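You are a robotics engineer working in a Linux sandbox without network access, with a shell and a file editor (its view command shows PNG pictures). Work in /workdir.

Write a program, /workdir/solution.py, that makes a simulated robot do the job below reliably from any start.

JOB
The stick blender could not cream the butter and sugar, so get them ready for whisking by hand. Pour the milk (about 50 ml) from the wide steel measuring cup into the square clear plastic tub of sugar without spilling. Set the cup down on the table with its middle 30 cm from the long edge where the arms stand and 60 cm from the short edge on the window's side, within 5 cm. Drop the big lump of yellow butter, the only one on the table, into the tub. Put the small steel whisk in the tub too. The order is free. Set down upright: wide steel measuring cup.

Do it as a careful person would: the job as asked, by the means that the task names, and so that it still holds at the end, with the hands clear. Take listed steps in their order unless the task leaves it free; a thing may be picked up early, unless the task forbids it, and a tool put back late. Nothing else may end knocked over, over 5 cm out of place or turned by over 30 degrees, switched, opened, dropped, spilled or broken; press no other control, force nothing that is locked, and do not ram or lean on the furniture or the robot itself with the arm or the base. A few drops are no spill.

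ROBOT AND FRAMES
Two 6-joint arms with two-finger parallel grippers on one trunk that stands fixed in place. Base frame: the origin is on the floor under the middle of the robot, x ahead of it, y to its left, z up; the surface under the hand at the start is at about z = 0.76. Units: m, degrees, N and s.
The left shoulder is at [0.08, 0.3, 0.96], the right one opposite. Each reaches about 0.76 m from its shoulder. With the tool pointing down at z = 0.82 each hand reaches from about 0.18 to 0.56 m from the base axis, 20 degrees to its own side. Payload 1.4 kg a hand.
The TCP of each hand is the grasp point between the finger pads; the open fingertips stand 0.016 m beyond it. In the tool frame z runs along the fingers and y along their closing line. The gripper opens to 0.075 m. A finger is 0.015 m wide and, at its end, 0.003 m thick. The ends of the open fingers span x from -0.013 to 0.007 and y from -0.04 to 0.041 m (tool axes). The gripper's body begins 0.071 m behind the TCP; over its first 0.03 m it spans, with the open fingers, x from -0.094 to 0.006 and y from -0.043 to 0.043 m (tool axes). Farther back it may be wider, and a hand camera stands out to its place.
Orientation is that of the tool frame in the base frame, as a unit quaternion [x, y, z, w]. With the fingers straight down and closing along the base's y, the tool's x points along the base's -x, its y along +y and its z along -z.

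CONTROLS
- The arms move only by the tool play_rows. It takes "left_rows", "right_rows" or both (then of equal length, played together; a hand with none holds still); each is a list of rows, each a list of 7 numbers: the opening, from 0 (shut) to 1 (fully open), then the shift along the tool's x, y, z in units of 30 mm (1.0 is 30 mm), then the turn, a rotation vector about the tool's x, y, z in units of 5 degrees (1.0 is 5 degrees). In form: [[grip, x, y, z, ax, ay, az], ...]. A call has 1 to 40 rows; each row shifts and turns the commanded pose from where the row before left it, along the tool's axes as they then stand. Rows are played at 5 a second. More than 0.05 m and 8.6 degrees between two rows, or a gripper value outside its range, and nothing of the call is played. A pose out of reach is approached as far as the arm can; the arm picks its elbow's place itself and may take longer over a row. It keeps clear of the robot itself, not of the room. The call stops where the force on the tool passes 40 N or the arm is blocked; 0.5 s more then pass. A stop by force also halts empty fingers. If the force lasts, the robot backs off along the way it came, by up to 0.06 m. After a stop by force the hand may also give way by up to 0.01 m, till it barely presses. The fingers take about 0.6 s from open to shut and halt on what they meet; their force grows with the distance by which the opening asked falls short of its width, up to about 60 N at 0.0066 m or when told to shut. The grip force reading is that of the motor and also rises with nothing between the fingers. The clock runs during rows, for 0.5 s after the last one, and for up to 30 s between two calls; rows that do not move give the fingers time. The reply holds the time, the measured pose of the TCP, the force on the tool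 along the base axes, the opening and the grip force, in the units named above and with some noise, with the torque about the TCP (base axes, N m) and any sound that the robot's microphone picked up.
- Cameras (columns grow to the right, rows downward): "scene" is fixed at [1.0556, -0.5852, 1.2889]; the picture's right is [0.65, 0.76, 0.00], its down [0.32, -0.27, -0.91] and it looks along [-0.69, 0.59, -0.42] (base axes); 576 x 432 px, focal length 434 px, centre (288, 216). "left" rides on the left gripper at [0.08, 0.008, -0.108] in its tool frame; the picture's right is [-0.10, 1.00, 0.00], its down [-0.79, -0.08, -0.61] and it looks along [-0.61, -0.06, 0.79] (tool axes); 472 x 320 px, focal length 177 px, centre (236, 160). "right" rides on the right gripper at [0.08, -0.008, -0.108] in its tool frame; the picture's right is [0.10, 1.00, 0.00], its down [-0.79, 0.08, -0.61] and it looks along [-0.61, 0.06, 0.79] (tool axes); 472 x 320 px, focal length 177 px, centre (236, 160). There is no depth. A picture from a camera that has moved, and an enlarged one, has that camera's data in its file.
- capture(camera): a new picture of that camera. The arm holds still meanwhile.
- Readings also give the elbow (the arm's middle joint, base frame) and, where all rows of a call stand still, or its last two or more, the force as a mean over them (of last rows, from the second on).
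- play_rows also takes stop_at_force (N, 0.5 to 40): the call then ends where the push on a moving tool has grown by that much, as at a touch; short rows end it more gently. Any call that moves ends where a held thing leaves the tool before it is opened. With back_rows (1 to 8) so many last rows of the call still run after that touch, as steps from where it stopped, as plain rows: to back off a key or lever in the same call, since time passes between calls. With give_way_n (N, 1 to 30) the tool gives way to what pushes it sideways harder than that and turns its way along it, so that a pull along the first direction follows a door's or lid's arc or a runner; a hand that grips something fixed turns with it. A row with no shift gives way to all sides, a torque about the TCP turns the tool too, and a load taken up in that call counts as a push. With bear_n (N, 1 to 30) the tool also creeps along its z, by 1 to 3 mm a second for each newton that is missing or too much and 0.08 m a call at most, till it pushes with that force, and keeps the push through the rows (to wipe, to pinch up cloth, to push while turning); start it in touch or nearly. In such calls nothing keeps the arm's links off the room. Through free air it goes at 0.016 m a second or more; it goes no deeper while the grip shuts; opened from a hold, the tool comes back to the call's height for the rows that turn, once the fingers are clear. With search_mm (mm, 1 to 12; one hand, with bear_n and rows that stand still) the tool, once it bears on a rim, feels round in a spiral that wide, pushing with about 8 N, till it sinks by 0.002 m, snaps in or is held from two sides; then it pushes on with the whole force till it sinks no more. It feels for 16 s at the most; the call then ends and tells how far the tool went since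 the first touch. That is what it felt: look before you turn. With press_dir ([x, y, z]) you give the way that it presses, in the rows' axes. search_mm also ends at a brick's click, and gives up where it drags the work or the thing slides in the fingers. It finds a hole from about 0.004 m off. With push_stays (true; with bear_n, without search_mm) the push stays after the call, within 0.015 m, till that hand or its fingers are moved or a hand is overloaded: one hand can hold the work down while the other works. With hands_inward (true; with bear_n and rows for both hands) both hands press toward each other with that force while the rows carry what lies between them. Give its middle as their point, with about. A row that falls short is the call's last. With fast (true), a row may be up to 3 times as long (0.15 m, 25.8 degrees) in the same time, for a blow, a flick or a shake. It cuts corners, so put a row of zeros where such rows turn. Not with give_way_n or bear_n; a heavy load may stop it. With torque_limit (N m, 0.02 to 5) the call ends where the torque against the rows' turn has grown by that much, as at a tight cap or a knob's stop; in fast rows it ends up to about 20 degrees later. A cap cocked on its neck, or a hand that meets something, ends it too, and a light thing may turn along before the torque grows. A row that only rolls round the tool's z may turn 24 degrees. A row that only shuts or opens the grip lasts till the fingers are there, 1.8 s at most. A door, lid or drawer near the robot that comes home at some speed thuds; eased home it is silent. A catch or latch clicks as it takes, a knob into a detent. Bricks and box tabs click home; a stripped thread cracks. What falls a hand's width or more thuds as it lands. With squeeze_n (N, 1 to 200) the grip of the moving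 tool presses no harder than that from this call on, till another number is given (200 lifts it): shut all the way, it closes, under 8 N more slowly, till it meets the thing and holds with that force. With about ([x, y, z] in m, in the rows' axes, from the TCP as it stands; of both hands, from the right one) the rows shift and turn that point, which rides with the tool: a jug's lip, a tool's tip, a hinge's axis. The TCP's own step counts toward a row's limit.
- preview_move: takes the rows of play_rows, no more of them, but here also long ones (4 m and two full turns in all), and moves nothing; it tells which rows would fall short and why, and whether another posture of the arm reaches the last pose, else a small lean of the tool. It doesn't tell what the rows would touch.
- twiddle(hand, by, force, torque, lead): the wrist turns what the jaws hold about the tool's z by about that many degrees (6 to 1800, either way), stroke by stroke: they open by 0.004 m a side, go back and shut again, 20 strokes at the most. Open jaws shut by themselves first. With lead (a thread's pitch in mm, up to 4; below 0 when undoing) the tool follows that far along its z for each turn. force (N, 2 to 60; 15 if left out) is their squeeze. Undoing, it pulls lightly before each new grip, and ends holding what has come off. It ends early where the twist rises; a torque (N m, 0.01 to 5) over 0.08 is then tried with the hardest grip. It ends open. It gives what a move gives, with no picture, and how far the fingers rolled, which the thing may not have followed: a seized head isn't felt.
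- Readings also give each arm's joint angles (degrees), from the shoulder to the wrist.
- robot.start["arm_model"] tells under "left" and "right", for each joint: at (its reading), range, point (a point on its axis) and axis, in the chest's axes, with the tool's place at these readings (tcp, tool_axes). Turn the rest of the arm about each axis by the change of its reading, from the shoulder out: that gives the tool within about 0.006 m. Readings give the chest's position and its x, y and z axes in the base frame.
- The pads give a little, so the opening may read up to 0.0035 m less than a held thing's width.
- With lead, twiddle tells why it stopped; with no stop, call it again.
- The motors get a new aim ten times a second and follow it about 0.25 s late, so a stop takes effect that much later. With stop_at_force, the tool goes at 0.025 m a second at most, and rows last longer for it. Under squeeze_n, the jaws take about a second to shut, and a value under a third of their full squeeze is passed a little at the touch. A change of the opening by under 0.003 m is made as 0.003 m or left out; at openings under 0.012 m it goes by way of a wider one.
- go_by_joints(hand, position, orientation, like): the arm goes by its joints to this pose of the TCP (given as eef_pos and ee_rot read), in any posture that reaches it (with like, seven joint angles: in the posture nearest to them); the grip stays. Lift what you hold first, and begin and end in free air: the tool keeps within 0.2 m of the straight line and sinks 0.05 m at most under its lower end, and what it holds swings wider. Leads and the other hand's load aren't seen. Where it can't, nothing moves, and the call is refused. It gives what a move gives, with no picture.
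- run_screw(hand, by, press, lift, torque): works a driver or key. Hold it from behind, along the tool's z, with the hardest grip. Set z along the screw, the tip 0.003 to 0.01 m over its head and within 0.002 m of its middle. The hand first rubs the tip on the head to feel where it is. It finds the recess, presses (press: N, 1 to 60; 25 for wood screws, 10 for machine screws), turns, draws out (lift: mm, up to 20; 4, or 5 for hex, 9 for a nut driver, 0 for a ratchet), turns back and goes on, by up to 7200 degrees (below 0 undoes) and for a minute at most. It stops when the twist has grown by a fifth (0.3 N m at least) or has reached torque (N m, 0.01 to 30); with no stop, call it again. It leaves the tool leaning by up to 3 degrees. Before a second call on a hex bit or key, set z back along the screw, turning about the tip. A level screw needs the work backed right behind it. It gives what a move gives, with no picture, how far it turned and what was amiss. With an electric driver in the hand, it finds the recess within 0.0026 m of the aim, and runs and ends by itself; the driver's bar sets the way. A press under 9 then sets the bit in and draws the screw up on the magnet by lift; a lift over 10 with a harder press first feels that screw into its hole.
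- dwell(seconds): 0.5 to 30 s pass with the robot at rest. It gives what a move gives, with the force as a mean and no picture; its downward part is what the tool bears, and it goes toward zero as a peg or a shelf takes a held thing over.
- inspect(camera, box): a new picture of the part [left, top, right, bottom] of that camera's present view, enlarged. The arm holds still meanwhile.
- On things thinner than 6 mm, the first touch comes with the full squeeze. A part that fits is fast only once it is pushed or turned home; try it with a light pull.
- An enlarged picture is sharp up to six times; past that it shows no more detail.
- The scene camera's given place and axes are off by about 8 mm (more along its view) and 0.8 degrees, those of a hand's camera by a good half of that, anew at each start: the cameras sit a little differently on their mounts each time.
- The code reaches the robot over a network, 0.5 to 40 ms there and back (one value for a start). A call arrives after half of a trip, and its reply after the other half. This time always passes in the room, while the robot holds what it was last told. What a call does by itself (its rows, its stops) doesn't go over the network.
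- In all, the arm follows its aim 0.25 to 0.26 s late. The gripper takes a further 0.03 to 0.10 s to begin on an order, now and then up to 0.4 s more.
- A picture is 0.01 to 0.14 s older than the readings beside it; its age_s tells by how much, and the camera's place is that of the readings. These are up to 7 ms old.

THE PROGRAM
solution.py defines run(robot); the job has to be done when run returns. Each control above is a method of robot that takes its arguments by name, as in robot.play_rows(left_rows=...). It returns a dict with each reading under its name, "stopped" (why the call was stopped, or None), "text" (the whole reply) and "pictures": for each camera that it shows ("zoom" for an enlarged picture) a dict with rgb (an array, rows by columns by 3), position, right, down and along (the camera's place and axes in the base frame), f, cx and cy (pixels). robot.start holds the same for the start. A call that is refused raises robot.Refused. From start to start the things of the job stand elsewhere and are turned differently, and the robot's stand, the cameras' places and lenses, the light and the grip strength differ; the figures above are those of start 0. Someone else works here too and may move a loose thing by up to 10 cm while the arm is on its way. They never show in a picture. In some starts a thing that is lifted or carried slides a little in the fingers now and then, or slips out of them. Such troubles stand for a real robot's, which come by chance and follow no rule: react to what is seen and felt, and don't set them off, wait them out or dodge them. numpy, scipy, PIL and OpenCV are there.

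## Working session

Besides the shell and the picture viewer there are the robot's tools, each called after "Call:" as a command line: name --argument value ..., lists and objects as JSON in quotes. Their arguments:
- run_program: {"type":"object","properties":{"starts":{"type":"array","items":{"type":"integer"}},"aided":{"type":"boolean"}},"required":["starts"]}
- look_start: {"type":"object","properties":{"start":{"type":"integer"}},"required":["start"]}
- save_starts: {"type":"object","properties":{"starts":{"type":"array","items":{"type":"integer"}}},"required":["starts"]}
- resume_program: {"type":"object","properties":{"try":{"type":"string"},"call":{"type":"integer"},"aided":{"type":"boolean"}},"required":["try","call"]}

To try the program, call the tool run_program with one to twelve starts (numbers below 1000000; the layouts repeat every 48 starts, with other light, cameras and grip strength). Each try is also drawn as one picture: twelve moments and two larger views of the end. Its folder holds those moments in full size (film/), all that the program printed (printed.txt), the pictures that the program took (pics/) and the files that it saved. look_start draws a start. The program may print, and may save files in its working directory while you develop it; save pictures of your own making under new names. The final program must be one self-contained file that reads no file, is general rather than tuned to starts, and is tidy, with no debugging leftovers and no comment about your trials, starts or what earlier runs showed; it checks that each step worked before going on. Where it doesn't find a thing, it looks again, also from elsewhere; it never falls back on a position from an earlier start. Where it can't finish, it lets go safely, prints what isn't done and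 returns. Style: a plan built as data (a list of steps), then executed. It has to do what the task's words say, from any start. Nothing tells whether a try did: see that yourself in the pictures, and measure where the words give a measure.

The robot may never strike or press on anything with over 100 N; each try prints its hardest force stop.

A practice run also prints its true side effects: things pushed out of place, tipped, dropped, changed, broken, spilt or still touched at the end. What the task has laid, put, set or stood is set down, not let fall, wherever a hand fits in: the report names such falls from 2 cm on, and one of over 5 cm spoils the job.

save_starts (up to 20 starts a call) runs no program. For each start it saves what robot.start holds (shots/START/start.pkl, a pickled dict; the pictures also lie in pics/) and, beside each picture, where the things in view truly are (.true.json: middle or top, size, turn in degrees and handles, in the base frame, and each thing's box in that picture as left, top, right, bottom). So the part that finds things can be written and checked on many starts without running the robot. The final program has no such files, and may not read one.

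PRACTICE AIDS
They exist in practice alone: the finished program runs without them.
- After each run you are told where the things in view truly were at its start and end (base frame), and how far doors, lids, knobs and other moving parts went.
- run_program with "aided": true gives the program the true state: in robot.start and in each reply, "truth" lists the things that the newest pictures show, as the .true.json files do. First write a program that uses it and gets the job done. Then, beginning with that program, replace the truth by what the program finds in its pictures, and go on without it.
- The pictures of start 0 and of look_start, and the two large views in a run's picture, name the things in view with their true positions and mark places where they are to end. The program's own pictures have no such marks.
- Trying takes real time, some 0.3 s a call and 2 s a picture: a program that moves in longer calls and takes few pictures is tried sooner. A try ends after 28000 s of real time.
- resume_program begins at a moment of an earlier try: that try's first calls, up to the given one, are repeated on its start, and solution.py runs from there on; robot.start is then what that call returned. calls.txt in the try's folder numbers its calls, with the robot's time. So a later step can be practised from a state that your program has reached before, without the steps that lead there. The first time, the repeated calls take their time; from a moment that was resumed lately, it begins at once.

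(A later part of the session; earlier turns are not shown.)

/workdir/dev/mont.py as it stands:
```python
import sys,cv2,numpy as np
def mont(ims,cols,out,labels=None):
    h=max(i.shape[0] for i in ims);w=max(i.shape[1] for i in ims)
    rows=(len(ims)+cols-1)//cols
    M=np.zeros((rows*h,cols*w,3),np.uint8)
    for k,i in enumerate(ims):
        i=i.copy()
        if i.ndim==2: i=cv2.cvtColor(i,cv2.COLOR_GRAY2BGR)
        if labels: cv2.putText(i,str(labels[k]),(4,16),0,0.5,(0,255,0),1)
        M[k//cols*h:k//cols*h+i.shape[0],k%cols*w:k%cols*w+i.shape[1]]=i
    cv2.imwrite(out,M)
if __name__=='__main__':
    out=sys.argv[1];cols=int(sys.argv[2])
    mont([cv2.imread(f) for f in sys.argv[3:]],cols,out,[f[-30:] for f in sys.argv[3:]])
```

View /workdir/v/a.png

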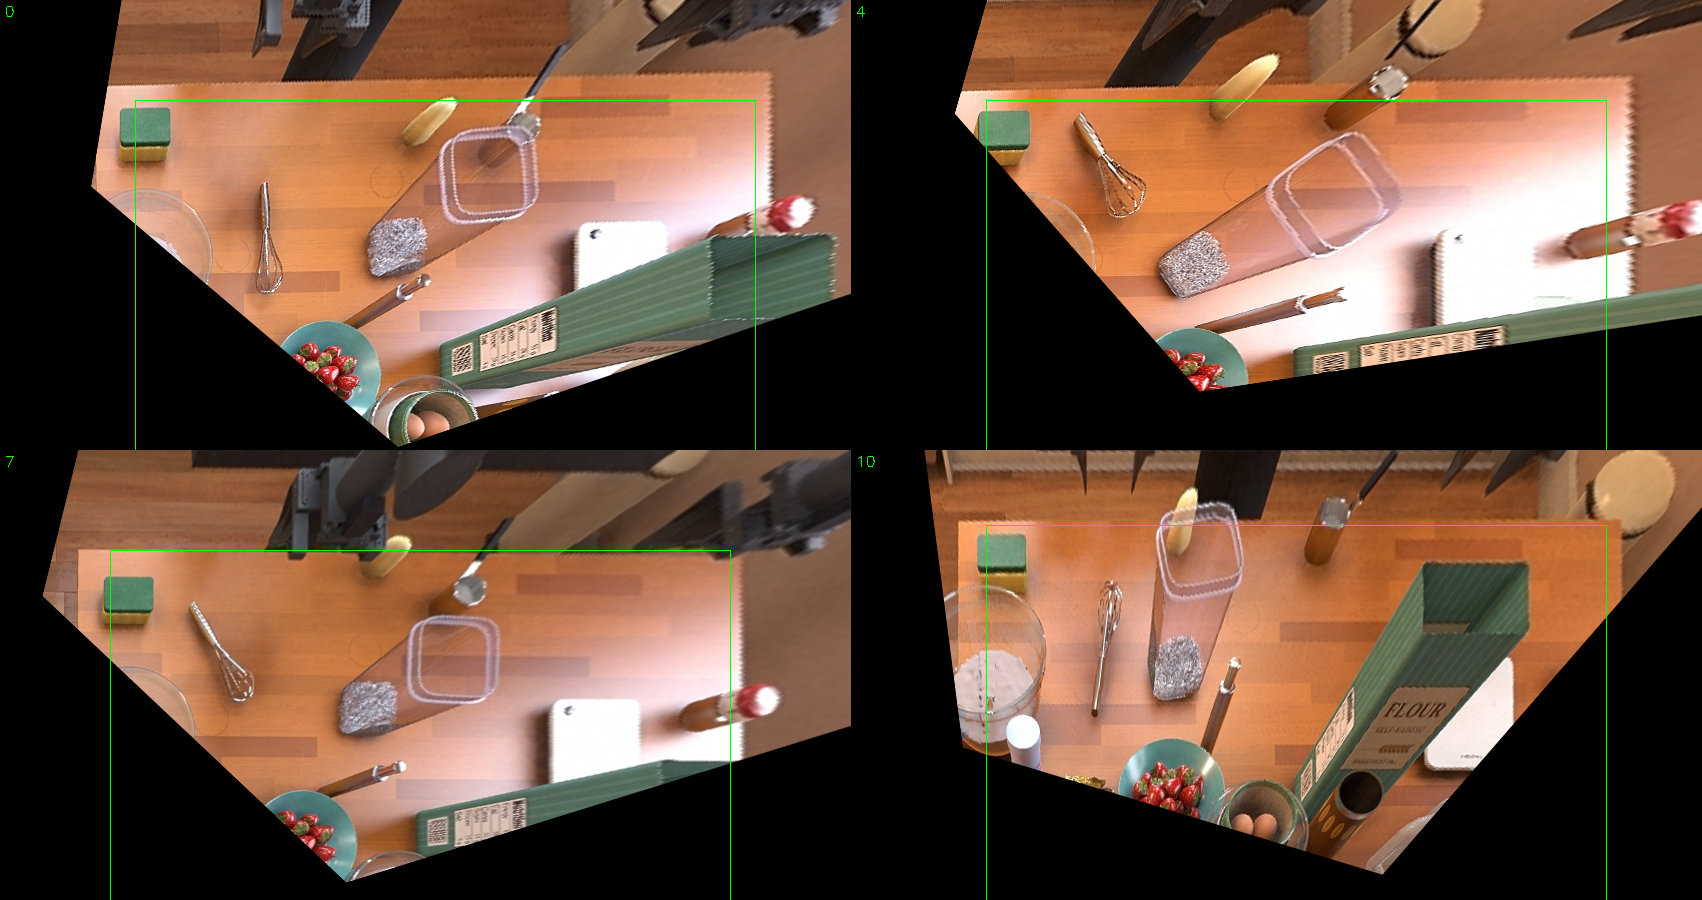

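View /workdir/runs/003_start3/pics/000_scene.png

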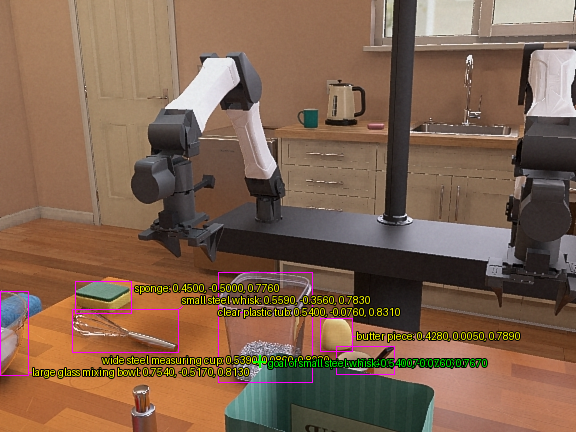

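```bash
cd /workdir; cat > dev/kin.py <<'E'
import numpy as np
from scipy.spatial.transform import Rotation as Rot
def rot(v): return Rot.from_rotvec(v).as_matrix()
class Model:
    def __init__(s,start,side):
        m=start['arm_model'][side]; k=[0,1,3,4,5,6]
        s.at=np.radians(np.array(m['at'])[k]); s.rng=np.radians(np.array(m['range'])[k])
        s.pt=np.array(m['point'])[k]+np.array(start['chest position']); s.ax=np.array(m['axis'])[k]
        s.ax/=np.linalg.norm(s.ax,axis=1)[:,None]
        s.p0=np.array(m['tcp'])+np.array(start['chest position']); s.R0=Rot.from_matrix(np.array(m['tool_axes']).T).as_matrix()
    def fk(s,q,full=False):
        R=np.eye(3);t=np.zeros(3);P=[];A=[]
        for i in range(6):
            P.append(R@s.pt[i]+t);A.append(R@s.ax[i])
            Ri=rot(s.ax[i]*(q[i]-s.at[i])); t=t+R@(s.pt[i]-Ri@s.pt[i]); R=R@Ri
        if full: return R@s.p0+t,R@s.R0,np.array(P),np.array(A)
        return R@s.p0+t,R@s.R0
E
python - <<'E'
import pickle,sys,numpy as np
sys.path.insert(0,'dev')
from kin import *
np.set_printoptions(precision=4,suppress=True)
for s in [0,1]:
  d=pickle.load(open(f'shots/{s}/start.pkl','rb'))
  for side in ['left','right']:
    m=Model(d,side)
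    p,R,P,A=m.fk(np.radians([0,0,90,0,90,0]),True)
    print(side,p,R,P,A,sep='\n')
E
```

```text
left
[0.5655 0.3    1.2401]
[[-0.      0.0001  1.    ]
 [-0.      1.     -0.0001]
 [-1.     -0.     -0.    ]]
[[0.0602 0.3    0.9192]
 [0.0802 0.3    0.9601]
 [0.0802 0.2999 1.2241]
 [0.3252 0.3    1.2841]
 [0.3992 0.3    1.3236]
 [0.4345 0.3    1.2841]]
[[ 0.      0.     -1.    ]
 [ 0.0001  1.      0.    ]
 [ 0.0001  1.      0.    ]
 [ 0.0001  1.      0.    ]
 [ 0.     -0.      1.    ]
 [-1.      0.0001  0.    ]]
right
[ 0.5655 -0.3     1.24  ]
[[-0.0002  0.0001  1.    ]
 [-0.0001  1.     -0.0001]
 [-1.     -0.0001 -0.0002]]
[[ 0.0602 -0.3     0.9192]
 [ 0.0802 -0.3     0.9601]
 [ 0.0802 -0.2999  1.224 ]
 [ 0.3252 -0.2999  1.2841]
 [ 0.3992 -0.2999  1.3236]
 [ 0.4345 -0.3     1.2841]]
[[ 0.      0.      1.    ]
 [ 0.      1.      0.    ]
 [ 0.      1.     -0.    ]
 [ 0.      1.     -0.    ]
 [-0.0001  0.     -1.    ]
 [ 1.     -0.0001 -0.0002]]
left
[0.5651 0.3    1.24  ]
[[ 0.0001  0.0001  1.    ]
 [ 0.0001  1.     -0.0001]
 [-1.      0.0001  0.0001]]
[[0.0598 0.3    0.9192]
 [0.0798 0.3    0.9601]
 [0.0798 0.2999 1.2241]
 [0.3249 0.3    1.2841]
 [0.3988 0.3    1.3236]
 [0.4342 0.3    1.284 ]]
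[[ 0.      0.     -1.    ]
 [ 0.      1.      0.    ]
 [ 0.      1.     -0.    ]
 [ 0.      1.      0.    ]
 [-0.      0.      1.    ]
 [-1.      0.0001 -0.0001]]
right
[ 0.5651 -0.3001  1.2401]
[[-0.      0.0001  1.    ]
 [-0.0001  1.     -0.0001]
 [-1.     -0.0001 -0.    ]]
[[ 0.0598 -0.3     0.9192]
 [ 0.0798 -0.3     0.9601]
 [ 0.0798 -0.2999  1.224 ]
 [ 0.3248 -0.2999  1.2841]
 [ 0.3988 -0.3     1.3236]
 [ 0.4341 -0.3     1.2841]]
[[ 0.      0.      1.    ]
 [ 0.0001  1.      0.    ]
 [ 0.0001  1.     -0.    ]
 [ 0.0001  1.     -0.    ]
 [-0.      0.     -1.    ]
 [ 1.     -0.0002 -0.0001]]
```

```bash
cd /workdir; cat > dev/base.py <<'E'
import numpy as np, cv2, pickle, time
from scipy.spatial.transform import Rotation as Rot
def rot(v): return Rot.from_rotvec(v).as_matrix()
def rz(d): return rot([0,0,np.radians(d)])
def ry(d): return rot([0,np.radians(d),0])
def rx(d): return rot([np.radians(d),0,0])
DOWN=np.diag([-1.,1,-1])
R0=np.array([[0,0,1.],[0,1,0],[-1,0,0]])
LO=np.array([-140,-88,-88,-88,-88,-118.]);HI=np.array([140,118,85,88,88,118.])
def ik(side,p,R):
    p=np.asarray(p,float);R=np.asarray(R,float)
    w=p-0.1663*R[...,2]-0.044*R[...,0]-np.array([0.06,0.3 if side=='left' else -0.3,0.96])
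    a1=np.arctan2(w[...,1],w[...,0]);c,s=np.cos(a1),np.sin(a1)
    z=R[...,2];zr=c*z[...,0]+s*z[...,1];zt=-s*z[...,0]+c*z[...,1]
    pitch=np.arctan2(-z[...,2],zr);pitch=np.where(pitch<-np.pi/2,pitch+2*np.pi,pitch)
    a5=np.arcsin(np.clip(zt,-1,1))
    up=np.stack([c*np.sin(pitch),s*np.sin(pitch),np.cos(pitch)],-1)
    a6=np.arctan2((up*R[...,1]).sum(-1),-(up*R[...,0]).sum(-1))
    r=np.hypot(w[...,0],w[...,1])-0.02-0.074*np.cos(pitch);h=w[...,2]+0.074*np.sin(pitch)
    L1,L2=0.264,np.hypot(0.245,0.06);d=np.hypot(r,h)
    bend=np.arccos(np.clip((d*d-L1*L1-L2*L2)/(2*L1*L2),-1,1))
    a2=np.arctan2(r,h)-np.arctan2(L2*np.sin(bend),L1+L2*np.cos(bend))
    a3=bend-np.arctan2(0.245,0.06)
    q=np.degrees(np.stack([a1,a2,a3,pitch-a2-a3,a5,a6],-1))
    m=np.minimum(np.minimum(q-LO,HI-q).min(-1),np.where(d<L1+L2,np.degrees(bend)-20,-20-1000*(d-L1-L2)))
    return q,m
class Log:
    def __init__(s,robot): s.r=robot;s.start=robot.start;s.Refused=robot.Refused;s.L=[('start',{},robot.start)]
    def __getattr__(s,n):
        def f(**k):
            o=getattr(s.r,n)(**k);s.L.append((n,k,o));return o
        return f
    def save(s): pickle.dump(s.L,open('log.pkl','wb'))
class Arm:
    def __init__(s,robot,side):
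        s.r=robot;s.side=side;s.read(robot.start);s.cp,s.cR=s.p.copy(),s.R.copy();s.g=1.
    def read(s,o):
        s.o=o;s.p=np.array(o[s.side+'_eef_pos']);s.R=Rot.from_quat(o[s.side+'_ee_rot']).as_matrix()
    def rows(s,p,R,step=0.03,turn=6):
        dv=Rot.from_matrix(s.cR.T@R).as_rotvec();dp=np.asarray(p)-s.cp
        n=int(max(1,np.ceil(np.linalg.norm(dp)/step),np.ceil(np.degrees(np.linalg.norm(dv))/turn)))
        rows=[[s.g,*((s.cR@rot(dv*i/n)).T@dp/n/0.03),*(np.degrees(dv)/n/5)] for i in range(n)]
        s.cp,s.cR=np.array(p,float),R
        return [[float(x) for x in r] for r in rows]
    def go(s,p,R,step=0.03,turn=6,**k):
        rows=s.rows(p,R,step,turn)
        for i in range(0,len(rows),40):
            s.read(s.r.play_rows(**{s.side+'_rows':rows[i:i+40]},**k))
        print(s.side,'go',np.round(p,3),'err mm',((s.p-p)*1000).round(1),'deg',np.degrees(Rot.from_matrix(s.R@R.T).as_rotvec()).round(1),s.o['stopped'],'F',s.o[s.side+'_contact_force'],'w',s.o[s.side+'_width'],'t',s.o['time'],'m',ik(s.side,p,R)[1].round())
    def grip(s,g,n=1,**k):
        s.g=g;s.read(s.r.play_rows(**{s.side+'_rows':[[g,0,0,0,0,0,0]]*n},**k))
        print(s.side,'grip',g,s.o[s.side+'_width'],s.o[s.side+'_grasp_force'],s.o['stopped'])
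E
python - <<'E'
import sys;sys.path.insert(0,'dev')
from base import *
print(ik('left',[0.3984,0.3026,0.8854],Rot.from_quat([0,1,.002,.004]).as_matrix()))
for x in [0.25,0.3,0.35,0.4,0.5,0.6]:
  for z in [0.9,1.0,1.05,1.1,1.15]:
    print(x,z,[int(ik('left',[x,0.2,z],ry(-t)@DOWN)[1]) for t in [-30,-20,-10,0,10,20,30]])
E
cat > dev/e1.py <<'E'
def run(robot):
    r=Log(robot)
    try:
        L=Arm(r,'left');Rr=Arm(r,'right')
        print(robot.start.keys())
        L.grip(1,3);print(L.o['text'],L.o.keys(),L.p)
        L.go([0.33,0.2,1.05],ry(-10)@DOWN)
        for i in range(3): L.grip(1,2);print(L.p)
        o=r.capture(camera='left');print(o['text'],o.keys())
        o=r.inspect(camera='left',box=[0,0,236,160]);print(o['text'],{k:(v if k!='rgb' else v.shape) for k,v in o['pictures']['zoom'].items()})
        o=r.inspect(camera='left',box=[0,0,472,320]);print({k:(v if k!='rgb' else v.shape) for k,v in o['pictures']['zoom'].items()})
        o=r.inspect(camera='left',box=[100,0,200,100]);print({k:(v if k!='rgb' else v.shape) for k,v in o['pictures']['zoom'].items()})
        Rr.go([0.33,-0.2,1.05],ry(-10)@DOWN);r.capture(camera='right')
        Rr.go([0.5,-0.25,1.0],DOWN);r.capture(camera='right')
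        L.go([0.33,0.55,1.05],ry(-10)@DOWN);r.capture(camera='left')
        L.go([0.45,0.188,0.92],DOWN);r.capture(camera='left')
        r.inspect(camera='left',box=[130,0,342,150])
        L.go([0.6,0.05,1.0],rz(-30)@ry(-15)@DOWN);r.capture(camera='left')
        r.inspect(camera='left',box=[100,0,372,200])
        L.go([0.3984,0.3026,0.8854],DOWN);r.capture(camera='left')
        r.inspect(camera='scene',box=[300,180,400,255])
        r.inspect(camera='scene',box=[270,215,430,335])
        print(o['truth'])
    finally: r.save()
E
cat dev/base.py dev/e1.py > solution.py
```

```text
(array([ 0.29080187, 26.58787136,  3.29394128, 59.65866448,  0.22684982,
        0.29171156]), np.float64(28.341335517248822))
0.25 0.9 [8, 16, 23, 31, 38, 36, 29]
0.25 1.0 [-12, -5, 1, 7, 14, 21, 28]
0.25 1.05 [-23, -17, -10, -3, 3, 10, 17]
0.25 1.1 [-36, -30, -23, -15, -8, 0, 7]
0.25 1.15 [-55, -48, -39, -30, -21, -12, -4]
0.3 0.9 [2, 12, 21, 30, 39, 44, 36]
0.3 1.0 [-17, -9, 0, 7, 16, 25, 33]
0.3 1.05 [-30, -21, -13, -4, 4, 13, 22]
0.3 1.1 [-47, -37, -27, -17, -7, 2, 11]
0.3 1.15 [-61, -55, -50, -39, -23, -11, 0]
0.35 0.9 [-5, 5, 16, 27, 38, 49, 44]
0.35 1.0 [-27, -16, -5, 5, 16, 26, 37]
0.35 1.05 [-49, -31, -19, -7, 4, 15, 26]
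0.35 1.1 [-54, -48, -42, -23, -9, 2, 14]
0.35 1.15 [-82, -74, -61, -45, -35, -13, 1]
0.4 0.9 [-19, -3, 10, 23, 35, 48, 54]
0.4 1.0 [-42, -36, -14, 0, 13, 26, 38]
0.4 1.05 [-64, -48, -35, -15, 0, 14, 27]
0.4 1.1 [-91, -77, -60, -39, -18, 0, 14]
0.4 1.15 [-120, -109, -94, -75, -52, -26, 0]
0.5 0.9 [-103, -76, -45, 1, 23, 40, 57]
0.5 1.0 [-132, -110, -84, -54, -21, 17, 34]
0.5 1.05 [-152, -132, -109, -81, -50, -6, 22]
0.5 1.1 [-175, -158, -136, -111, -82, -50, -3]
0.5 1.15 [-200, -186, -167, -144, -116, -85, -51]
0.6 0.9 [-200, -172, -139, -103, -65, -25, 23]
0.6 1.0 [-225, -201, -173, -141, -105, -67, -27]
0.6 1.05 [-242, -220, -194, -164, -131, -94, -54]
0.6 1.1 [-262, -243, -219, -191, -159, -123, -85]
0.6 1.15 [-285, -268, -246, -219, -189, -155, -118]
```

Call:
run_program --starts '[0]' --aided true

```text
start 0: the program ran to its end; ended at 19 s after 25 calls; force stops 0; side effects: none; picture: runs/004_start0/film.png
truly, at the start (base frame, m): butter piece middle [0.394, 0.04, 0.789], turned -161.0 degrees; clear plastic tub middle [0.621, -0.011, 0.831], turned 4.0 degrees; wide steel measuring cup middle [0.411, 0.188, 0.808], turned -75.0 degrees; baking table top [0.77, 0.09, 0.76], turned -90.0 degrees; small steel whisk middle [0.602, -0.268, 0.783], turned -1.0 degrees; sponge middle [0.4, -0.5, 0.776]; kitchen scale tare button middle [0.609, 0.365, 0.779], slid to -0.0 (shut 0.0, open 0.002); kitchen scale middle [0.695, 0.42, 0.769], turned -90.0 degrees; large glass mixing bowl middle [0.704, -0.517, 0.813], turned -90.0 degrees; steel serving spoon middle [0.752, -0.51, 0.833], turned -173.0 degrees; dial middle [0.61, 0.65, 0.808], turned to 0.0 degrees (shut 0.0, open 355.0); kitchen timer middle [0.61, 0.65, 0.777], turned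 -90.0 degrees; salt mill plunger middle [0.768, -0.099, 0.878], slid to -0.0 (shut 0.0, open 0.016); steel salt mill middle [0.768, -0.099, 0.812], turned -90.0 degrees
truly, at the end (base frame, m): butter piece middle [0.394, 0.04, 0.789], turned -161.0 degrees; clear plastic tub middle [0.621, -0.011, 0.831], turned 4.0 degrees; wide steel measuring cup middle [0.411, 0.188, 0.808], turned -75.0 degrees; baking table top [0.77, 0.09, 0.76], turned -90.0 degrees; small steel whisk middle [0.602, -0.268, 0.783], turned -1.0 degrees; sponge middle [0.4, -0.5, 0.776]; salt mill plunger middle [0.768, -0.099, 0.878], slid to -0.0 (shut 0.0, open 0.016); steel salt mill middle [0.768, -0.099, 0.812], turned -90.0 degrees
truly, parts that move: kitchen scale tare button slides from 0 (shut) to 2 (open) mm: -0 at the start, -0 to -0 on the way, -0 at the end; dial turns from 0 (shut) to 355 (open) degrees: 0 at the start, 0 to 0 on the way, 0 at the end; salt mill plunger slides from 0 (shut) to 16 (open) mm: -0 at the start, -0 to -0 on the way, -0 at the end
72, 3)}
{'position': array([0.2337, 0.2103, 1.1394]), 'right': array([0.101 , 0.9949, 0.0073]), 'down': array([ 0.6792, -0.0744,  0.7303]), 'along': array([ 0.727 , -0.0688, -0.6832]), 'f': 567.4, 'cx': 511.2, 'cy': 512.0, 'age_s': 0.024, 'rgb': (320, 472, 3)}
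right go [ 0.33 -0.2   1.05] err mm [-0.7 -0.8 -4.6] deg [-0.2  0.9  0.1] None F [1.0, -0.4, -2.1] w 0.075 t 7.8 m 5.0
right go [ 0.5  -0.25  1.  ] err mm [-84.   23.6  23.3] deg [-0.1 -5.7 -0.1] None F [-3.0, 0.6, -1.1] w 0.075 t 9.3 m -48.0
left go [0.33 0.55 1.05] err mm [  0.5 -39.3   0.7] deg [ 0.7 -0.2  0.3] None F [-3.9, -3.6, -5.1] w 0.075 t 12.1 m -4.0
left go [0.45  0.188 0.92 ] err mm [  0.4 -38.    2.9] deg [-0.1 -0.8 -0.2] None F [-7.8, 3.2, -2.6] w 0.075 t 15.4 m 11.0
left go [0.6  0.05 1.  ] err mm [-116.    70.8  -69.8] deg [ 1.8  9.9 24.8] None F [-11.5, 4.7, -4.2] w 0.075 t 16.4 m -127.0
left go [0.398 0.303 0.885] err mm [-228.3  -32.1   -4.9] deg [ 3.2 11.6 24.5] None F [3.8, 0.5, -0.8] w 0.075 t 19.3 m 28.0
[{'name': 'butter piece', 'centre': [0.394, 0.04, 0.789], 'size': [0.037, 0.055, 0.058], 'yaw': -161.0, 'tilt': 0, 'foot_top_z': [0.76, 0.818]}, {'name': 'clear plastic tub', 'centre': [0.621, -0.011, 0.831], 'size': [0.121, 0.121, 0.142], 'yaw': 4.0, 'tilt': 0, 'foot_top_z': [0.76, 0.902]}, {'name': 'wide steel measuring cup', 'centre': [0.411, 0.188, 0.808], 'size': [0.058, 0.1, 0.097], 'yaw': -75.0, 'tilt': 0, 'foot_top_z': [0.76, 0.857]}, {'name': 'baking table', 'top': [0.77, 0.09, 0.76], 'size': [1.24, 0.94], 'yaw': -90.0}, {'name': 'small steel whisk', 'centre': [0.602, -0.268, 0.783], 'size': [0.222, 0.046, 0.048], 'yaw': -1.0, 'tilt': 1, 'foot_top_z': [0.758, 0.808]}, {'name': 'sponge', 'centre': [0.4, -0.5, 0.776], 'corners': [[0.43, -0.545, 0.763], [0.43, -0.455, 0.763], [0.37, -0.455, 0.763], [0.37, -0.545, 0.789]], 'top_z': 0.792}, {'name': 'large glass mixing bowl', 'centre': [0.704, -0.517, 0.813], 'size': [0.217, 0.212, 0.106], 'yaw': -90.0, 'tilt': 0, 'foot_top_z': [0.76, 0.866]}, {'name': 'steel serving spoon', 'centre': [0.752,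 -0.51, 0.833], 'size': [0.245, 0.04, 0.013], 'yaw': -173.0, 'tilt': 33, 'foot_top_z': [0.759, 0.907]}, {'name': 'salt mill plunger', 'centre': [0.768, -0.099, 0.878], 'handles': [[0.768, -0.099, 0.891]], 'moves': 'slides', 'axis': [0.0, 0.0, -1.0], 'now': -0.0, 'shut_open': [0.0, 0.016]}, {'name': 'steel salt mill', 'centre': [0.768, -0.099, 0.812], 'size': [0.027, 0.027, 0.105], 'yaw': -90.0, 'tilt': 0, 'foot_top_z': [0.76, 0.865]}]
```

```bash
cd /workdir; ls -la runs/004_start0 runs/004_start0/pics; cat runs/004_start0/printed.txt | cut -c1-400 | head -90; cat runs/004_start0/calls.txt | cut -c1-150
```

```text
runs/004_start0:
total 9752
drwxr-xr-x 4 agent agent    4096 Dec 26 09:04 .
drwxr-xr-x 4 agent agent    4096 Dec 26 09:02 ..
-rw-r--r-- 1 agent agent     450 Jan  1  1970 calls.txt
drwxr-xr-x 2 agent agent    4096 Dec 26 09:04 film
-rw-r--r-- 1 agent agent 1279754 Jan  1  1970 film.png
-rw-r--r-- 1 agent agent 8663885 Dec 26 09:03 log.pkl
drwxr-xr-x 2 agent agent    4096 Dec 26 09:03 pics
-rw-r--r-- 1 agent agent    5105 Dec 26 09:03 printed.txt
-rw-r--r-- 1 agent agent    4449 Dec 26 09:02 solution.py

runs/004_start0/pics:
total 3936
drwxr-xr-x 2 agent agent   4096 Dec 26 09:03 .
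drwxr-xr-x 4 agent agent   4096 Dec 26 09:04 ..
-rw-r--r-- 1 agent agent    198 Jan  1  1970 000_left.json
-rw-r--r-- 1 agent agent 189200 Jan  1  1970 000_left.png
-rw-r--r-- 1 agent agent    198 Jan  1  1970 000_right.json
-rw-r--r-- 1 agent agent 232204 Jan  1  1970 000_right.png
-rw-r--r-- 1 agent agent    198 Jan  1  1970 000_scene.json
-rw-r--r-- 1 agent agent 431188 Jan  1  1970 000_scene.png
-rw-r--r-- 1 agent agent    196 Jan  1  1970 007_left.json
-rw-r--r-- 1 agent agent 197139 Jan  1  1970 007_left.png
-rw-r--r-- 1 agent agent    196 Jan  1  1970 008_zoom.json
-rw-r--r-- 1 agent agent 163035 Jan  1  1970 008_zoom.png
-rw-r--r-- 1 agent agent    197 Jan  1  1970 009_zoom.json
-rw-r--r-- 1 agent agent 196852 Jan  1  1970 009_zoom.png
-rw-r--r-- 1 agent agent    197 Jan  1  1970 010_zoom.json
-rw-r--r-- 1 agent agent 151602 Jan  1  1970 010_zoom.png
-rw-r--r-- 1 agent agent    196 Jan  1  1970 012_right.json
-rw-r--r-- 1 agent agent 238954 Jan  1  1970 012_right.png
-rw-r--r-- 1 agent agent    200 Jan  1  1970 014_right.json
-rw-r--r-- 1 agent agent 244648 Jan  1  1970 014_right.png
-rw-r--r-- 1 agent agent    197 Jan  1  1970 017_left.json
-rw-r--r-- 1 agent agent 196861 Jan  1  1970 017_left.png
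-rw-r--r-- 1 agent agent    200 Jan  1  1970 019_left.json
-rw-r--r-- 1 agent agent 196804 Jan  1  1970 019_left.png
-rw-r--r-- 1 agent agent    195 Jan  1  1970 020_zoom.json
-rw-r--r-- 1 agent agent 157754 Jan  1  1970 020_zoom.png
-rw-r--r-- 1 agent agent    199 Jan  1  1970 022_left.json
-rw-r--r-- 1 agent agent 200250 Jan  1  1970 022_left.png
-rw-r--r-- 1 agent agent    200 Jan  1  1970 023_zoom.json
-rw-r--r-- 1 agent agent 173569 Jan  1  1970 023_zoom.png
-rw-r--r-- 1 agent agent    196 Jan  1  1970 026_left.json
-rw-r--r-- 1 agent agent 178411 Jan  1  1970 026_left.png
-rw-r--r-- 1 agent agent    199 Jan  1  1970 027_zoom.json
-rw-r--r-- 1 agent agent 354284 Jan  1  1970 027_zoom.png
-rw-r--r-- 1 agent agent    196 Jan  1  1970 028_zoom.json
-rw-r--r-- 1 agent agent 408521 Jan  1  1970 028_zoom.png
dict_keys(['stopped', 'text', 'time', 'left_eef_pos', 'left_ee_rot', 'left_contact_force', 'left_torque', 'left_width', 'left_grasp_force', 'left_joint angles', 'left_elbow', 'right_eef_pos', 'right_ee_rot', 'right_contact_force', 'right_torque', 'right_width', 'right_grasp_force', 'right_joint angles', 'right_elbow', 'chest position', 'chest axes', 'truth', 'pictures', 'arm_model'])
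left grip 1 0.075 0.1 None
time: 1.1
left_eef_pos: [0.3984, 0.3029, 0.8854]
left_ee_rot: [0.0, 1.0, 0.002, 0.004]
left_contact_force: [-0.5, 0.0, 0.4]
left_mean force: [-0.07, -0.13, -0.13]
left_torque: [0.02, -0.02, 0.02]
left_width: 0.075
left_grasp_force: 0.1
left_joint angles: [-0.3, 26.6, 0.0, 93.3, 59.7, 90.2, -0.3]
left_elbow: [0.198, 0.3011, 1.1959]
right_eef_pos: [0.397, -0.3031, 0.8843]
right_ee_rot: [0.0, 1.0, -0.003, 0.0]
right_contact_force: [-0.5, -0.7, -0.6]
right_mean force: [0.23, -0.08, 0.05]
right_torque: [0.0, 0.01, -0.02]
right_width: 0.075
right_grasp_force: 0.0
right_joint angles: [-0.3, 26.7, 0.0, 93.4, 59.8, 90.4, -0.3]
right_elbow: [0.199, -0.301, 1.1959]
left joints allow a turn about the tool's z of: [120.0, -120.0]
chest position: [0.0002, -0.0, 0.9601]
chest axes: [[1.0, 0.0, 0.0], [0.0, 1.0, 0.0], [0.0, 0.0, 1.0]] dict_keys(['stopped', 'text', 'time', 'left_eef_pos', 'left_ee_rot', 'left_contact_force', 'left_mean force', 'left_torque', 'left_width', 'left_grasp_force', 'left_joint angles', 'left_elbow', 'right_eef_pos', 'right_ee_rot', 'right_contact_force', 'right_mean force', 'right_torque', 'right_width', 'right_grasp_force', 'right_joint a
left go [0.33 0.2  1.05] err mm [ 0.1  0.2 -4. ] deg [-0.4  0.9 -0.3] None F [-0.2, 1.0, -2.2] w 0.075 t 3.1 m 5.0
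left grip 1 0.075 0.1 None
[0.3301 0.2001 1.046 ]
left grip 1 0.075 0.0 None
[0.3302 0.2001 1.0461]
left grip 1 0.075 0.1 None
[0.3302 0.2    1.0461]
taken dict_keys(['stopped', 'text', 'taken', 'truth', 'pictures'])
2.00 times; it has an f, cx and cy of its own {'position': array([0.2337, 0.2103, 1.1394]), 'right': array([0.101 , 0.9949, 0.0073]), 'down': array([ 0.6792, -0.0744,  0.7302]), 'along': array([ 0.727 , -0.0688, -0.6832]), 'f': 354.6, 'cx': 472.0, 'cy': 320.0, 'age_s': 0.05, 'rgb': (320, 472, 3)}
{'position': array([0.2337, 0.2103, 1.1394]), 'right': array([0.101 , 0.9949, 0.0073]), 'down': array([ 0.6792, -0.0744,  0.7303]), 'along': array([ 0.727 , -0.0688, -0.6832]), 'f': 177.3, 'cx': 236.0, 'cy': 160.0, 'age_s': 0.047, 'rgb': (320, 472, 3)}
{'position': array([0.2337, 0.2103, 1.1394]), 'right': array([0.101 , 0.9949, 0.0073]), 'down': array([ 0.6792, -0.0744,  0.7303]), 'along': array([ 0.727 , -0.0688, -0.6832]), 'f': 567.4, 'cx': 511.2, 'cy': 512.0, 'age_s': 0.024, 'rgb': (320, 472, 3)}
right go [ 0.33 -0.2   1.05] err mm [-0.7 -0.8 -4.6] deg [-0.2  0.9  0.1] None F [1.0, -0.4, -2.1] w 0.075 t 7.8 m 5.0
right go [ 0.5  -0.25  1.  ] err mm [-84.   23.6  23.3] deg [-0.1 -5.7 -0.1] None F [-3.0, 0.6, -1.1] w 0.075 t 9.3 m -48.0
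left go [0.33 0.55 1.05] err mm [  0.5 -39.3   0.7] deg [ 0.7 -0.2  0.3] None F [-3.9, -3.6, -5.1] w 0.075 t 12.1 m -4.0
left go [0.45  0.188 0.92 ] err mm [  0.4 -38.    2.9] deg [-0.1 -0.8 -0.2] None F [-7.8, 3.2, -2.6] w 0.075 t 15.4 m 11.0
left go [0.6  0.05 1.  ] err mm [-116.    70.8  -69.8] deg [ 1.8  9.9 24.8] None F [-11.5, 4.7, -4.2] w 0.075 t 16.4 m -127.0
left go [0.398 0.303 0.885] err mm [-228.3  -32.1   -4.9] deg [ 3.2 11.6 24.5] None F [3.8, 0.5, -0.8] w 0.075 t 19.3 m 28.0
[{'name': 'butter piece', 'centre': [0.394, 0.04, 0.789], 'size': [0.037, 0.055, 0.058], 'yaw': -161.0, 'tilt': 0, 'foot_top_z': [0.76, 0.818]}, {'name': 'clear plastic tub', 'centre': [0.621, -0.011, 0.831], 'size': [0.121, 0.121, 0.142], 'yaw': 4.0, 'tilt': 0, 'foot_top_z': [0.76, 0.902]}, {'name': 'wide steel measuring cup', 'centre': [0.411, 0.188, 0.808], 'size': [0.058, 0.1, 0.097], 'yaw': -
1 1.1 s play_rows
2 3.1 s play_rows
3 4.0 s play_rows
4 4.9 s play_rows
5 5.8 s play_rows
6 5.9 s capture
7 5.9 s inspect
8 5.9 s inspect
9 5.9 s inspect
10 7.8 s play_rows
11 7.9 s capture
12 9.3 s play_rows
13 9.3 s capture
14 12.1 s play_rows
15 12.1 s capture
16 15.4 s play_rows
17 15.4 s capture
18 15.4 s inspect
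19 16.4 s play_rows
20 16.4 s capture
21 16.4 s inspect
22 19.3 s play_rows
23 19.3 s capture
24 19.4 s inspect
25 19.4 s inspect
```

View /workdir/runs/004_start0/film.png

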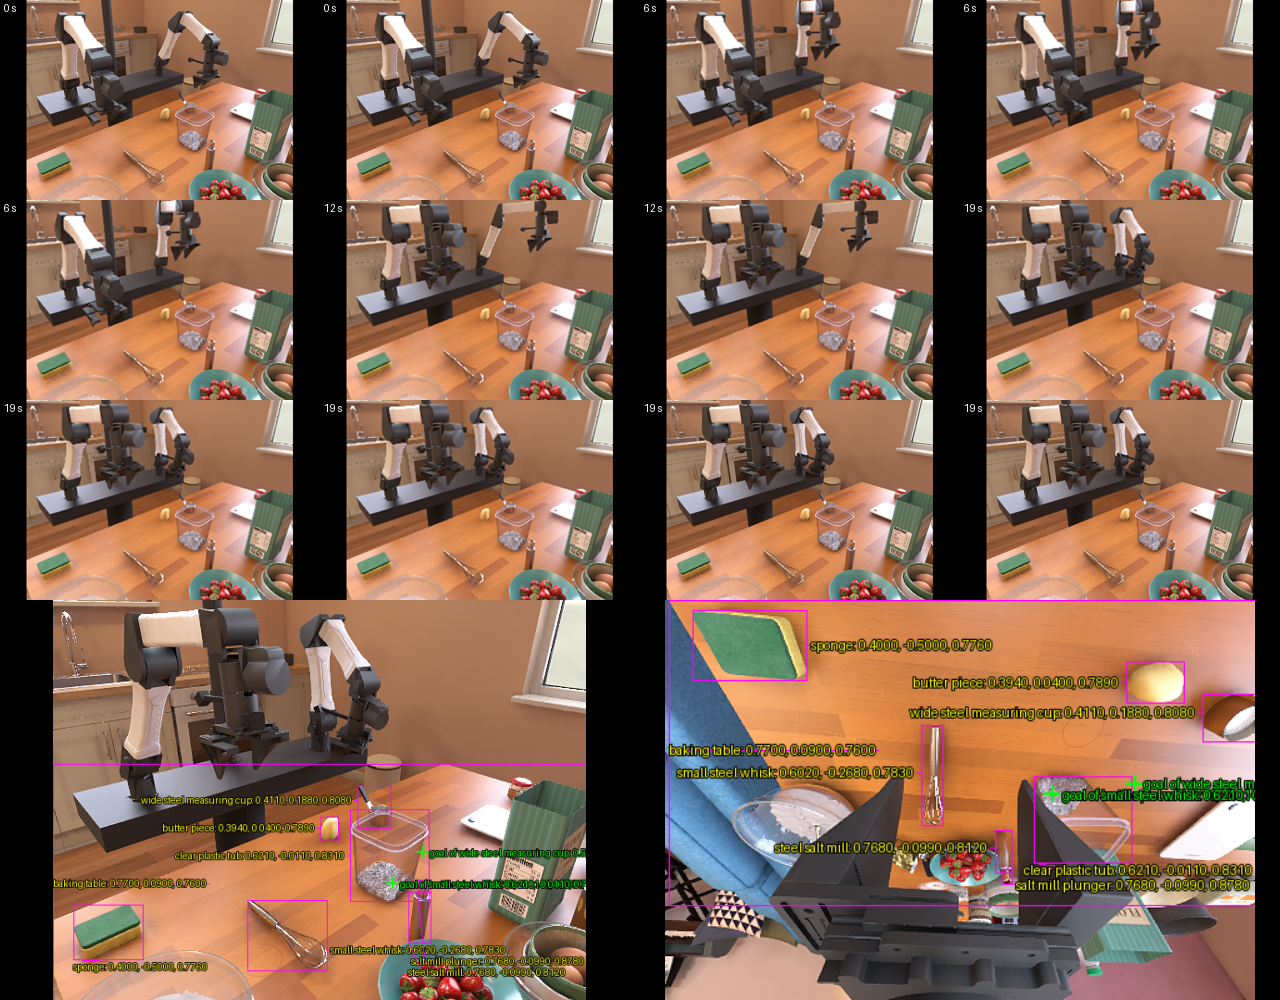

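```bash
cd /workdir; python dev/mont.py v/a.png 3 runs/004_start0/pics/{007,008,012,014,017,019,020,022,023}*.png; python dev/mont.py v/b.png 2 runs/004_start0/pics/{027,028}*.png; python - <<'E'
import pickle
L=pickle.load(open('runs/004_start0/log.pkl','rb'))
for i in [12,14,19]:
    print([l for l in L[i][2]['text'].split('\n') if not l.startswith(('left_','right_','chest'))],L[i][2]['stopped'],[k for k in L[i][2] if not k.startswith(('left_','right_','chest'))])
print(L[6][2]['truth'][:2])
E
```

```text
['time: 9.3', 'right hand out of reach, approached as far as the arm can: row 4 (row 4: joint 4 at its end (1 is at the shoulder); short by 0.009 m and 1.0 degrees)', "right joints allow a turn about the tool's z of: [110.0, -130.0]"] None ['stopped', 'text', 'time', 'right hand out of reach, approached as far as the arm can', "right joints allow a turn about the tool's z of", 'truth', 'pictures']
['time: 12.1', 'left hand out of reach, approached as far as the arm can: row 11 (row 11: joint 4 at its end (1 is at the shoulder); short by 0.01 m and 0.0 degrees)', "left joints allow a turn about the tool's z of: [80.0, -10.0]"] None ['stopped', 'text', 'time', 'left hand out of reach, approached as far as the arm can', "left joints allow a turn about the tool's z of", 'truth', 'pictures']
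['time: 16.4', 'left hand out of reach, approached as far as the arm can: row 2 (row 2: joint 4 at its end (1 is at the shoulder); short by 0.017 m and 2.0 degrees)', "left joints allow a turn about the tool's z of: [140.0, -100.0]"] None ['stopped', 'text', 'time', 'left hand out of reach, approached as far as the arm can', "left joints allow a turn about the tool's z of", 'truth', 'pictures']
[{'name': 'butter piece', 'centre': [0.394, 0.04, 0.789], 'size': [0.037, 0.055, 0.058], 'yaw': -161.0, 'tilt': 0, 'foot_top_z': [0.76, 0.818]}, {'name': 'clear plastic tub', 'centre': [0.621, -0.011, 0.831], 'size': [0.121, 0.121, 0.142], 'yaw': 4.0, 'tilt': 0, 'foot_top_z': [0.76, 0.902]}]
```

View /workdir/v/a.png

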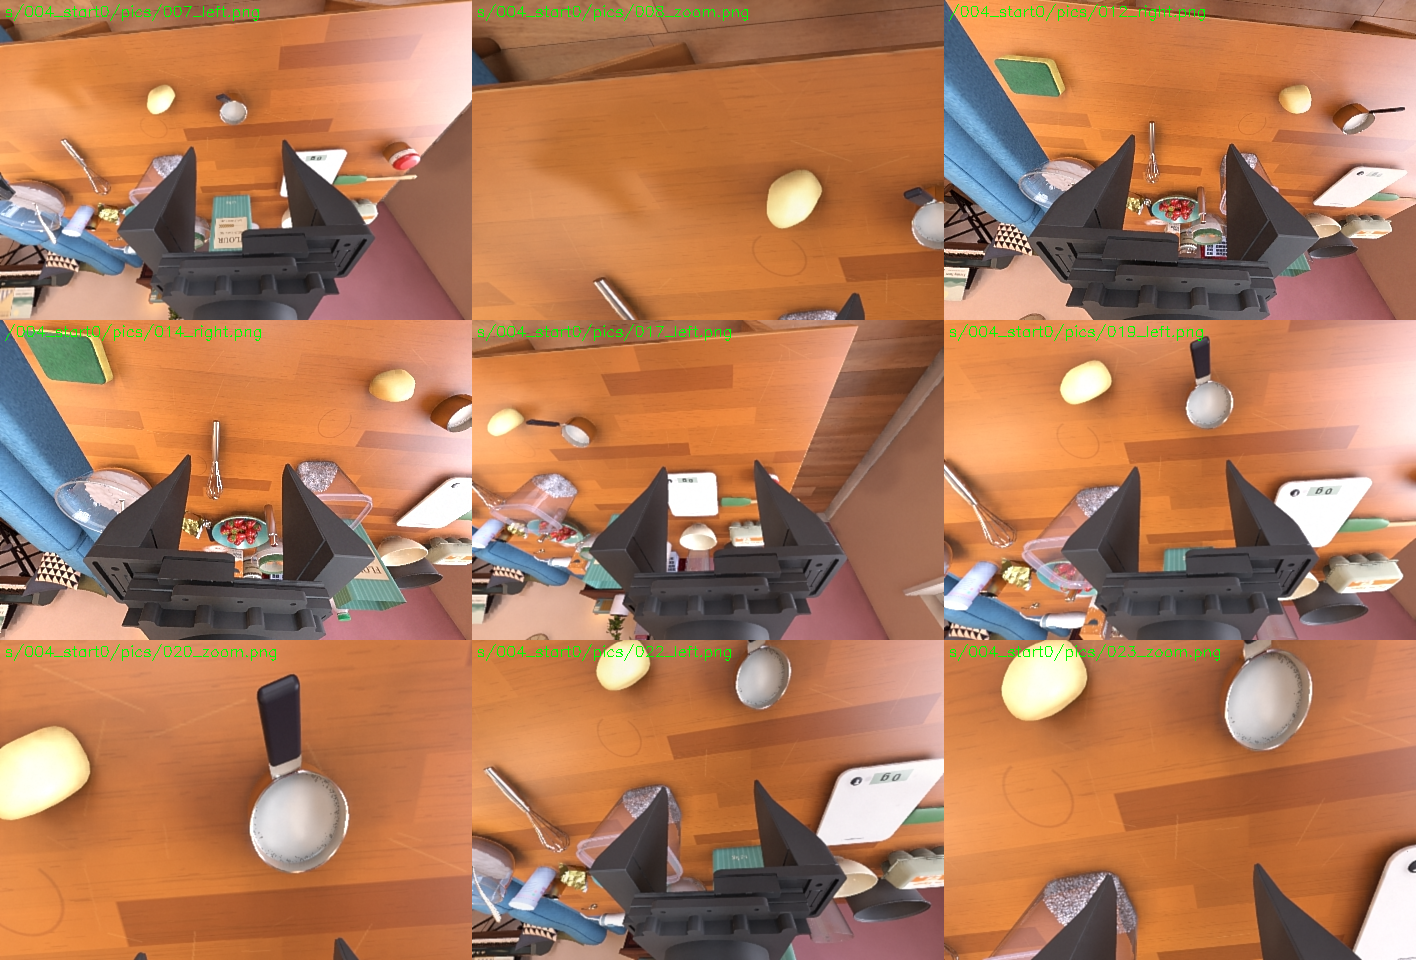

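View /workdir/v/b.png

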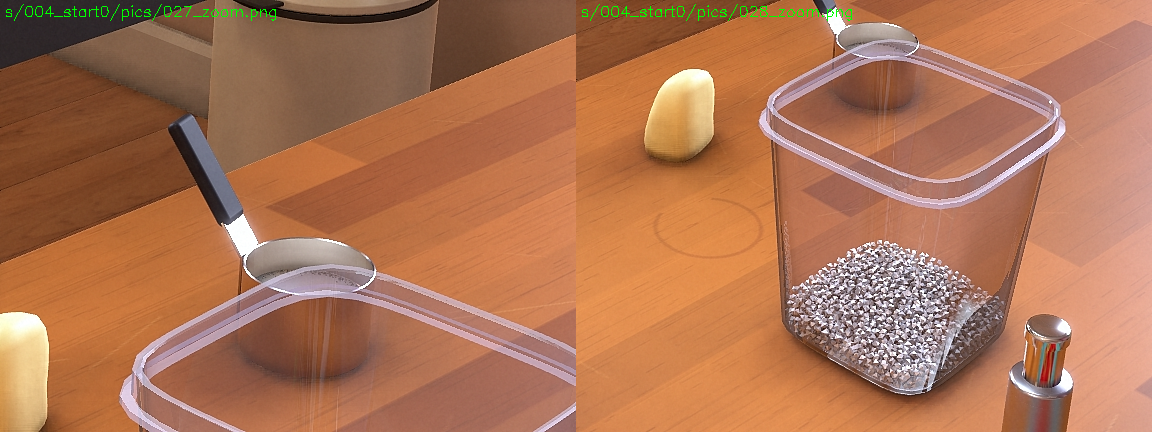

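```bash
cd /workdir; cat > dev/reg.py <<'E'
import pickle,cv2,numpy as np,json,sys,os
sys.path.insert(0,'/workdir/dev')
from mont import mont
from scipy.spatial.transform import Rotation as Rot
from scipy.ndimage import map_coordinates
def rot(v): return Rot.from_rotvec(v).as_matrix()
def camR(p): return Rot.from_matrix(np.stack([p['right'],p['down'],p['along']],1)).as_matrix()
def truth(s):
    s%=48;T={}
    for c in ['scene','left','right']:
        for t in json.load(open(f'/workdir/shots/{s}/pics/000_{c}.true.json'))['things']: T.setdefault(t['name'],t)
    return T
def corner(T):
    if 'sponge' in T: c=T['sponge']['centre'];return np.array([c[0]-0.12,c[1]+1.25,0.76])
    c=T['baking table']['top'];return np.array([c[0]-0.49,c[1]+0.66,0.76])
RES=0.001;X0,Y0=0.0,-1.34;NX,NY=600,1340
def grid(c,res=RES):
    xs=np.arange(X0,X0+NX*RES-1e-9,res);ys=np.arange(Y0,Y0+NY*RES-1e-9,res)
    return np.stack(list(np.meshgrid(xs,ys,indexing='ij'))+[np.zeros((len(xs),len(ys)))],-1)+c
def wood(rgb):
    f=cv2.GaussianBlur(rgb.astype('f4'),(0,0),1.0)+1
    r,g,b=f[...,0],f[...,1],f[...,2]
    h=(g-b)/(r-b+1e-3)
    m=(r-b>0.17*r)&(h>0.1)&(h<0.6)&(r>70)&(r<254)
    return cv2.erode(m.astype('u1'),np.ones((5,5),'u1'))>0
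def rectify(p,R,t,c,res=RES):
    X=(grid(c,res)-t)@R;z=np.maximum(X[...,2],1e-3)
    u=(p['cx']+p['f']*X[...,0]/z-0.5).astype('f4');v=(p['cy']+p['f']*X[...,1]/z-0.5).astype('f4')
    g=np.log(p['rgb'][...,:2].astype('f4').mean(-1)+5)
    im=cv2.remap(g,u,v,1);m=cv2.remap(wood(p['rgb']).astype('f4'),u,v,1)>0.99
    d=np.linalg.norm(X,axis=-1);foot=z*d/p['f']/(t[2]-0.76)
    return im,m,foot
def band(im,m,s1,s2):
    m=m.astype('f4');B=lambda a,s:cv2.GaussianBlur(a,(0,0),s)
    return B(im*m,s1)/(B(m,s1)+1e-4)-B(im*m,s2)/(B(m,s2)+1e-4)
def register(p,c,M,W,R=None,t=None,levels=((0.008,1.2,5),(0.004,1,5),(0.002,1,6)),prior=1.0):
    R0,t0=camR(p),np.array(p['position'],float)
    if R is None: R,t=R0,t0
    for res,s1,s2 in levels:
        k=int(round(res/RES));Ms=cv2.GaussianBlur(M,(0,0),k*0.4)[::k,::k];Ws=W[::k,::k]
        G=grid(c,res)
        for it in range(12):
            im,m,foot=rectify(p,R,t,c,res);m&=(Ws>0)&(foot<0.008)
            a=band(im,m,s1,s2);b=band(Ms,m,s1,s2)
            gx,gy=np.gradient((a+b)/2,res);mm=cv2.erode(m.astype('u1'),np.ones((3,3),'u1'))>0
            e=(a-b)[mm];D=(G-t)[mm];g=np.stack([gx[mm],gy[mm]],1)
            g3=np.concatenate([g,(-(g*D[:,:2]).sum(1)/D[:,2])[:,None]],1)
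            J=np.concatenate([np.cross(D,g3),g3],1)
            w=1/(1+(e/0.012)**2)**2/(1+(foot[mm]/0.002)**2)
            P=np.diag([1/.06**2]*3+[1/.015**2]*3)*prior*0.012**2*10
            x0=np.r_[Rot.from_matrix(R@R0.T).as_rotvec(),t-t0]
            dx=np.linalg.solve(J.T@(J*w[:,None])+P,J.T@(w*e)-P@x0)*1.5
            R=rot(dx[:3])@R;t=t+dx[3:]
            if np.abs(dx).max()<1e-4: break
    q=np.corrcoef(np.clip(a[mm],-.04,.04),np.clip(b[mm],-.04,.04))[0,1]
    return R,t,q
def build(items):
    S=np.zeros((NX,NY));W=np.zeros((NX,NY))
    for p,R,t,c in items:
        im,m,foot=rectify(p,R,t,c);h=band(im,m,0.5,50)
        w=m*cv2.GaussianBlur(m.astype('f4'),(0,0),10)**4/(0.001+foot)**2*(foot<0.008)
        S+=np.clip(h,-.3,.3)*w;W+=w
    return (S/(W+1e-6)).astype('f4'),W
if __name__=='__main__':
    items=[]
    for s in range(36):
        d=pickle.load(open(f'shots/{s}/start.pkl','rb'));p=d['pictures']['scene']
        items.append([p,camR(p),p['position'],corner(truth(s))])
    for it in range(3):
        M,W=build(items);E=[]
        for i in items:
            i[1],i[2],q=register(i[0],i[3],M,W,i[1],i[2],prior=10)
            E.append(np.r_[np.degrees(Rot.from_matrix(i[1]@camR(i[0]).T).as_rotvec()),(i[2]-i[0]['position'])*1000,q])
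        print(np.mean(E,0).round(2),np.std(E,0).round(2))
    M,W=build(items);pickle.dump((M,W),open('dev/map0.pkl','wb'))
    cv2.imwrite('v/a.png',np.clip(128+M*700,0,255).astype('u1'))
E
time python dev/reg.py
```

```text
[ 0.02 -0.17  0.06 -0.93 -0.13  0.63  0.33] [0.26 0.27 0.28 2.03 1.27 1.25 0.1 ]
[ 0.06 -0.18  0.06 -0.83 -0.67  0.99  0.52] [0.3  0.34 0.34 4.45 1.63 2.6  0.1 ]
[ 0.1  -0.21  0.04 -1.56 -0.9   0.94  0.61] [0.35 0.34 0.43 6.6  2.16 2.9  0.1 ]
real	1m15.998s
user	1m26.817s
sys	0m1.264s
```

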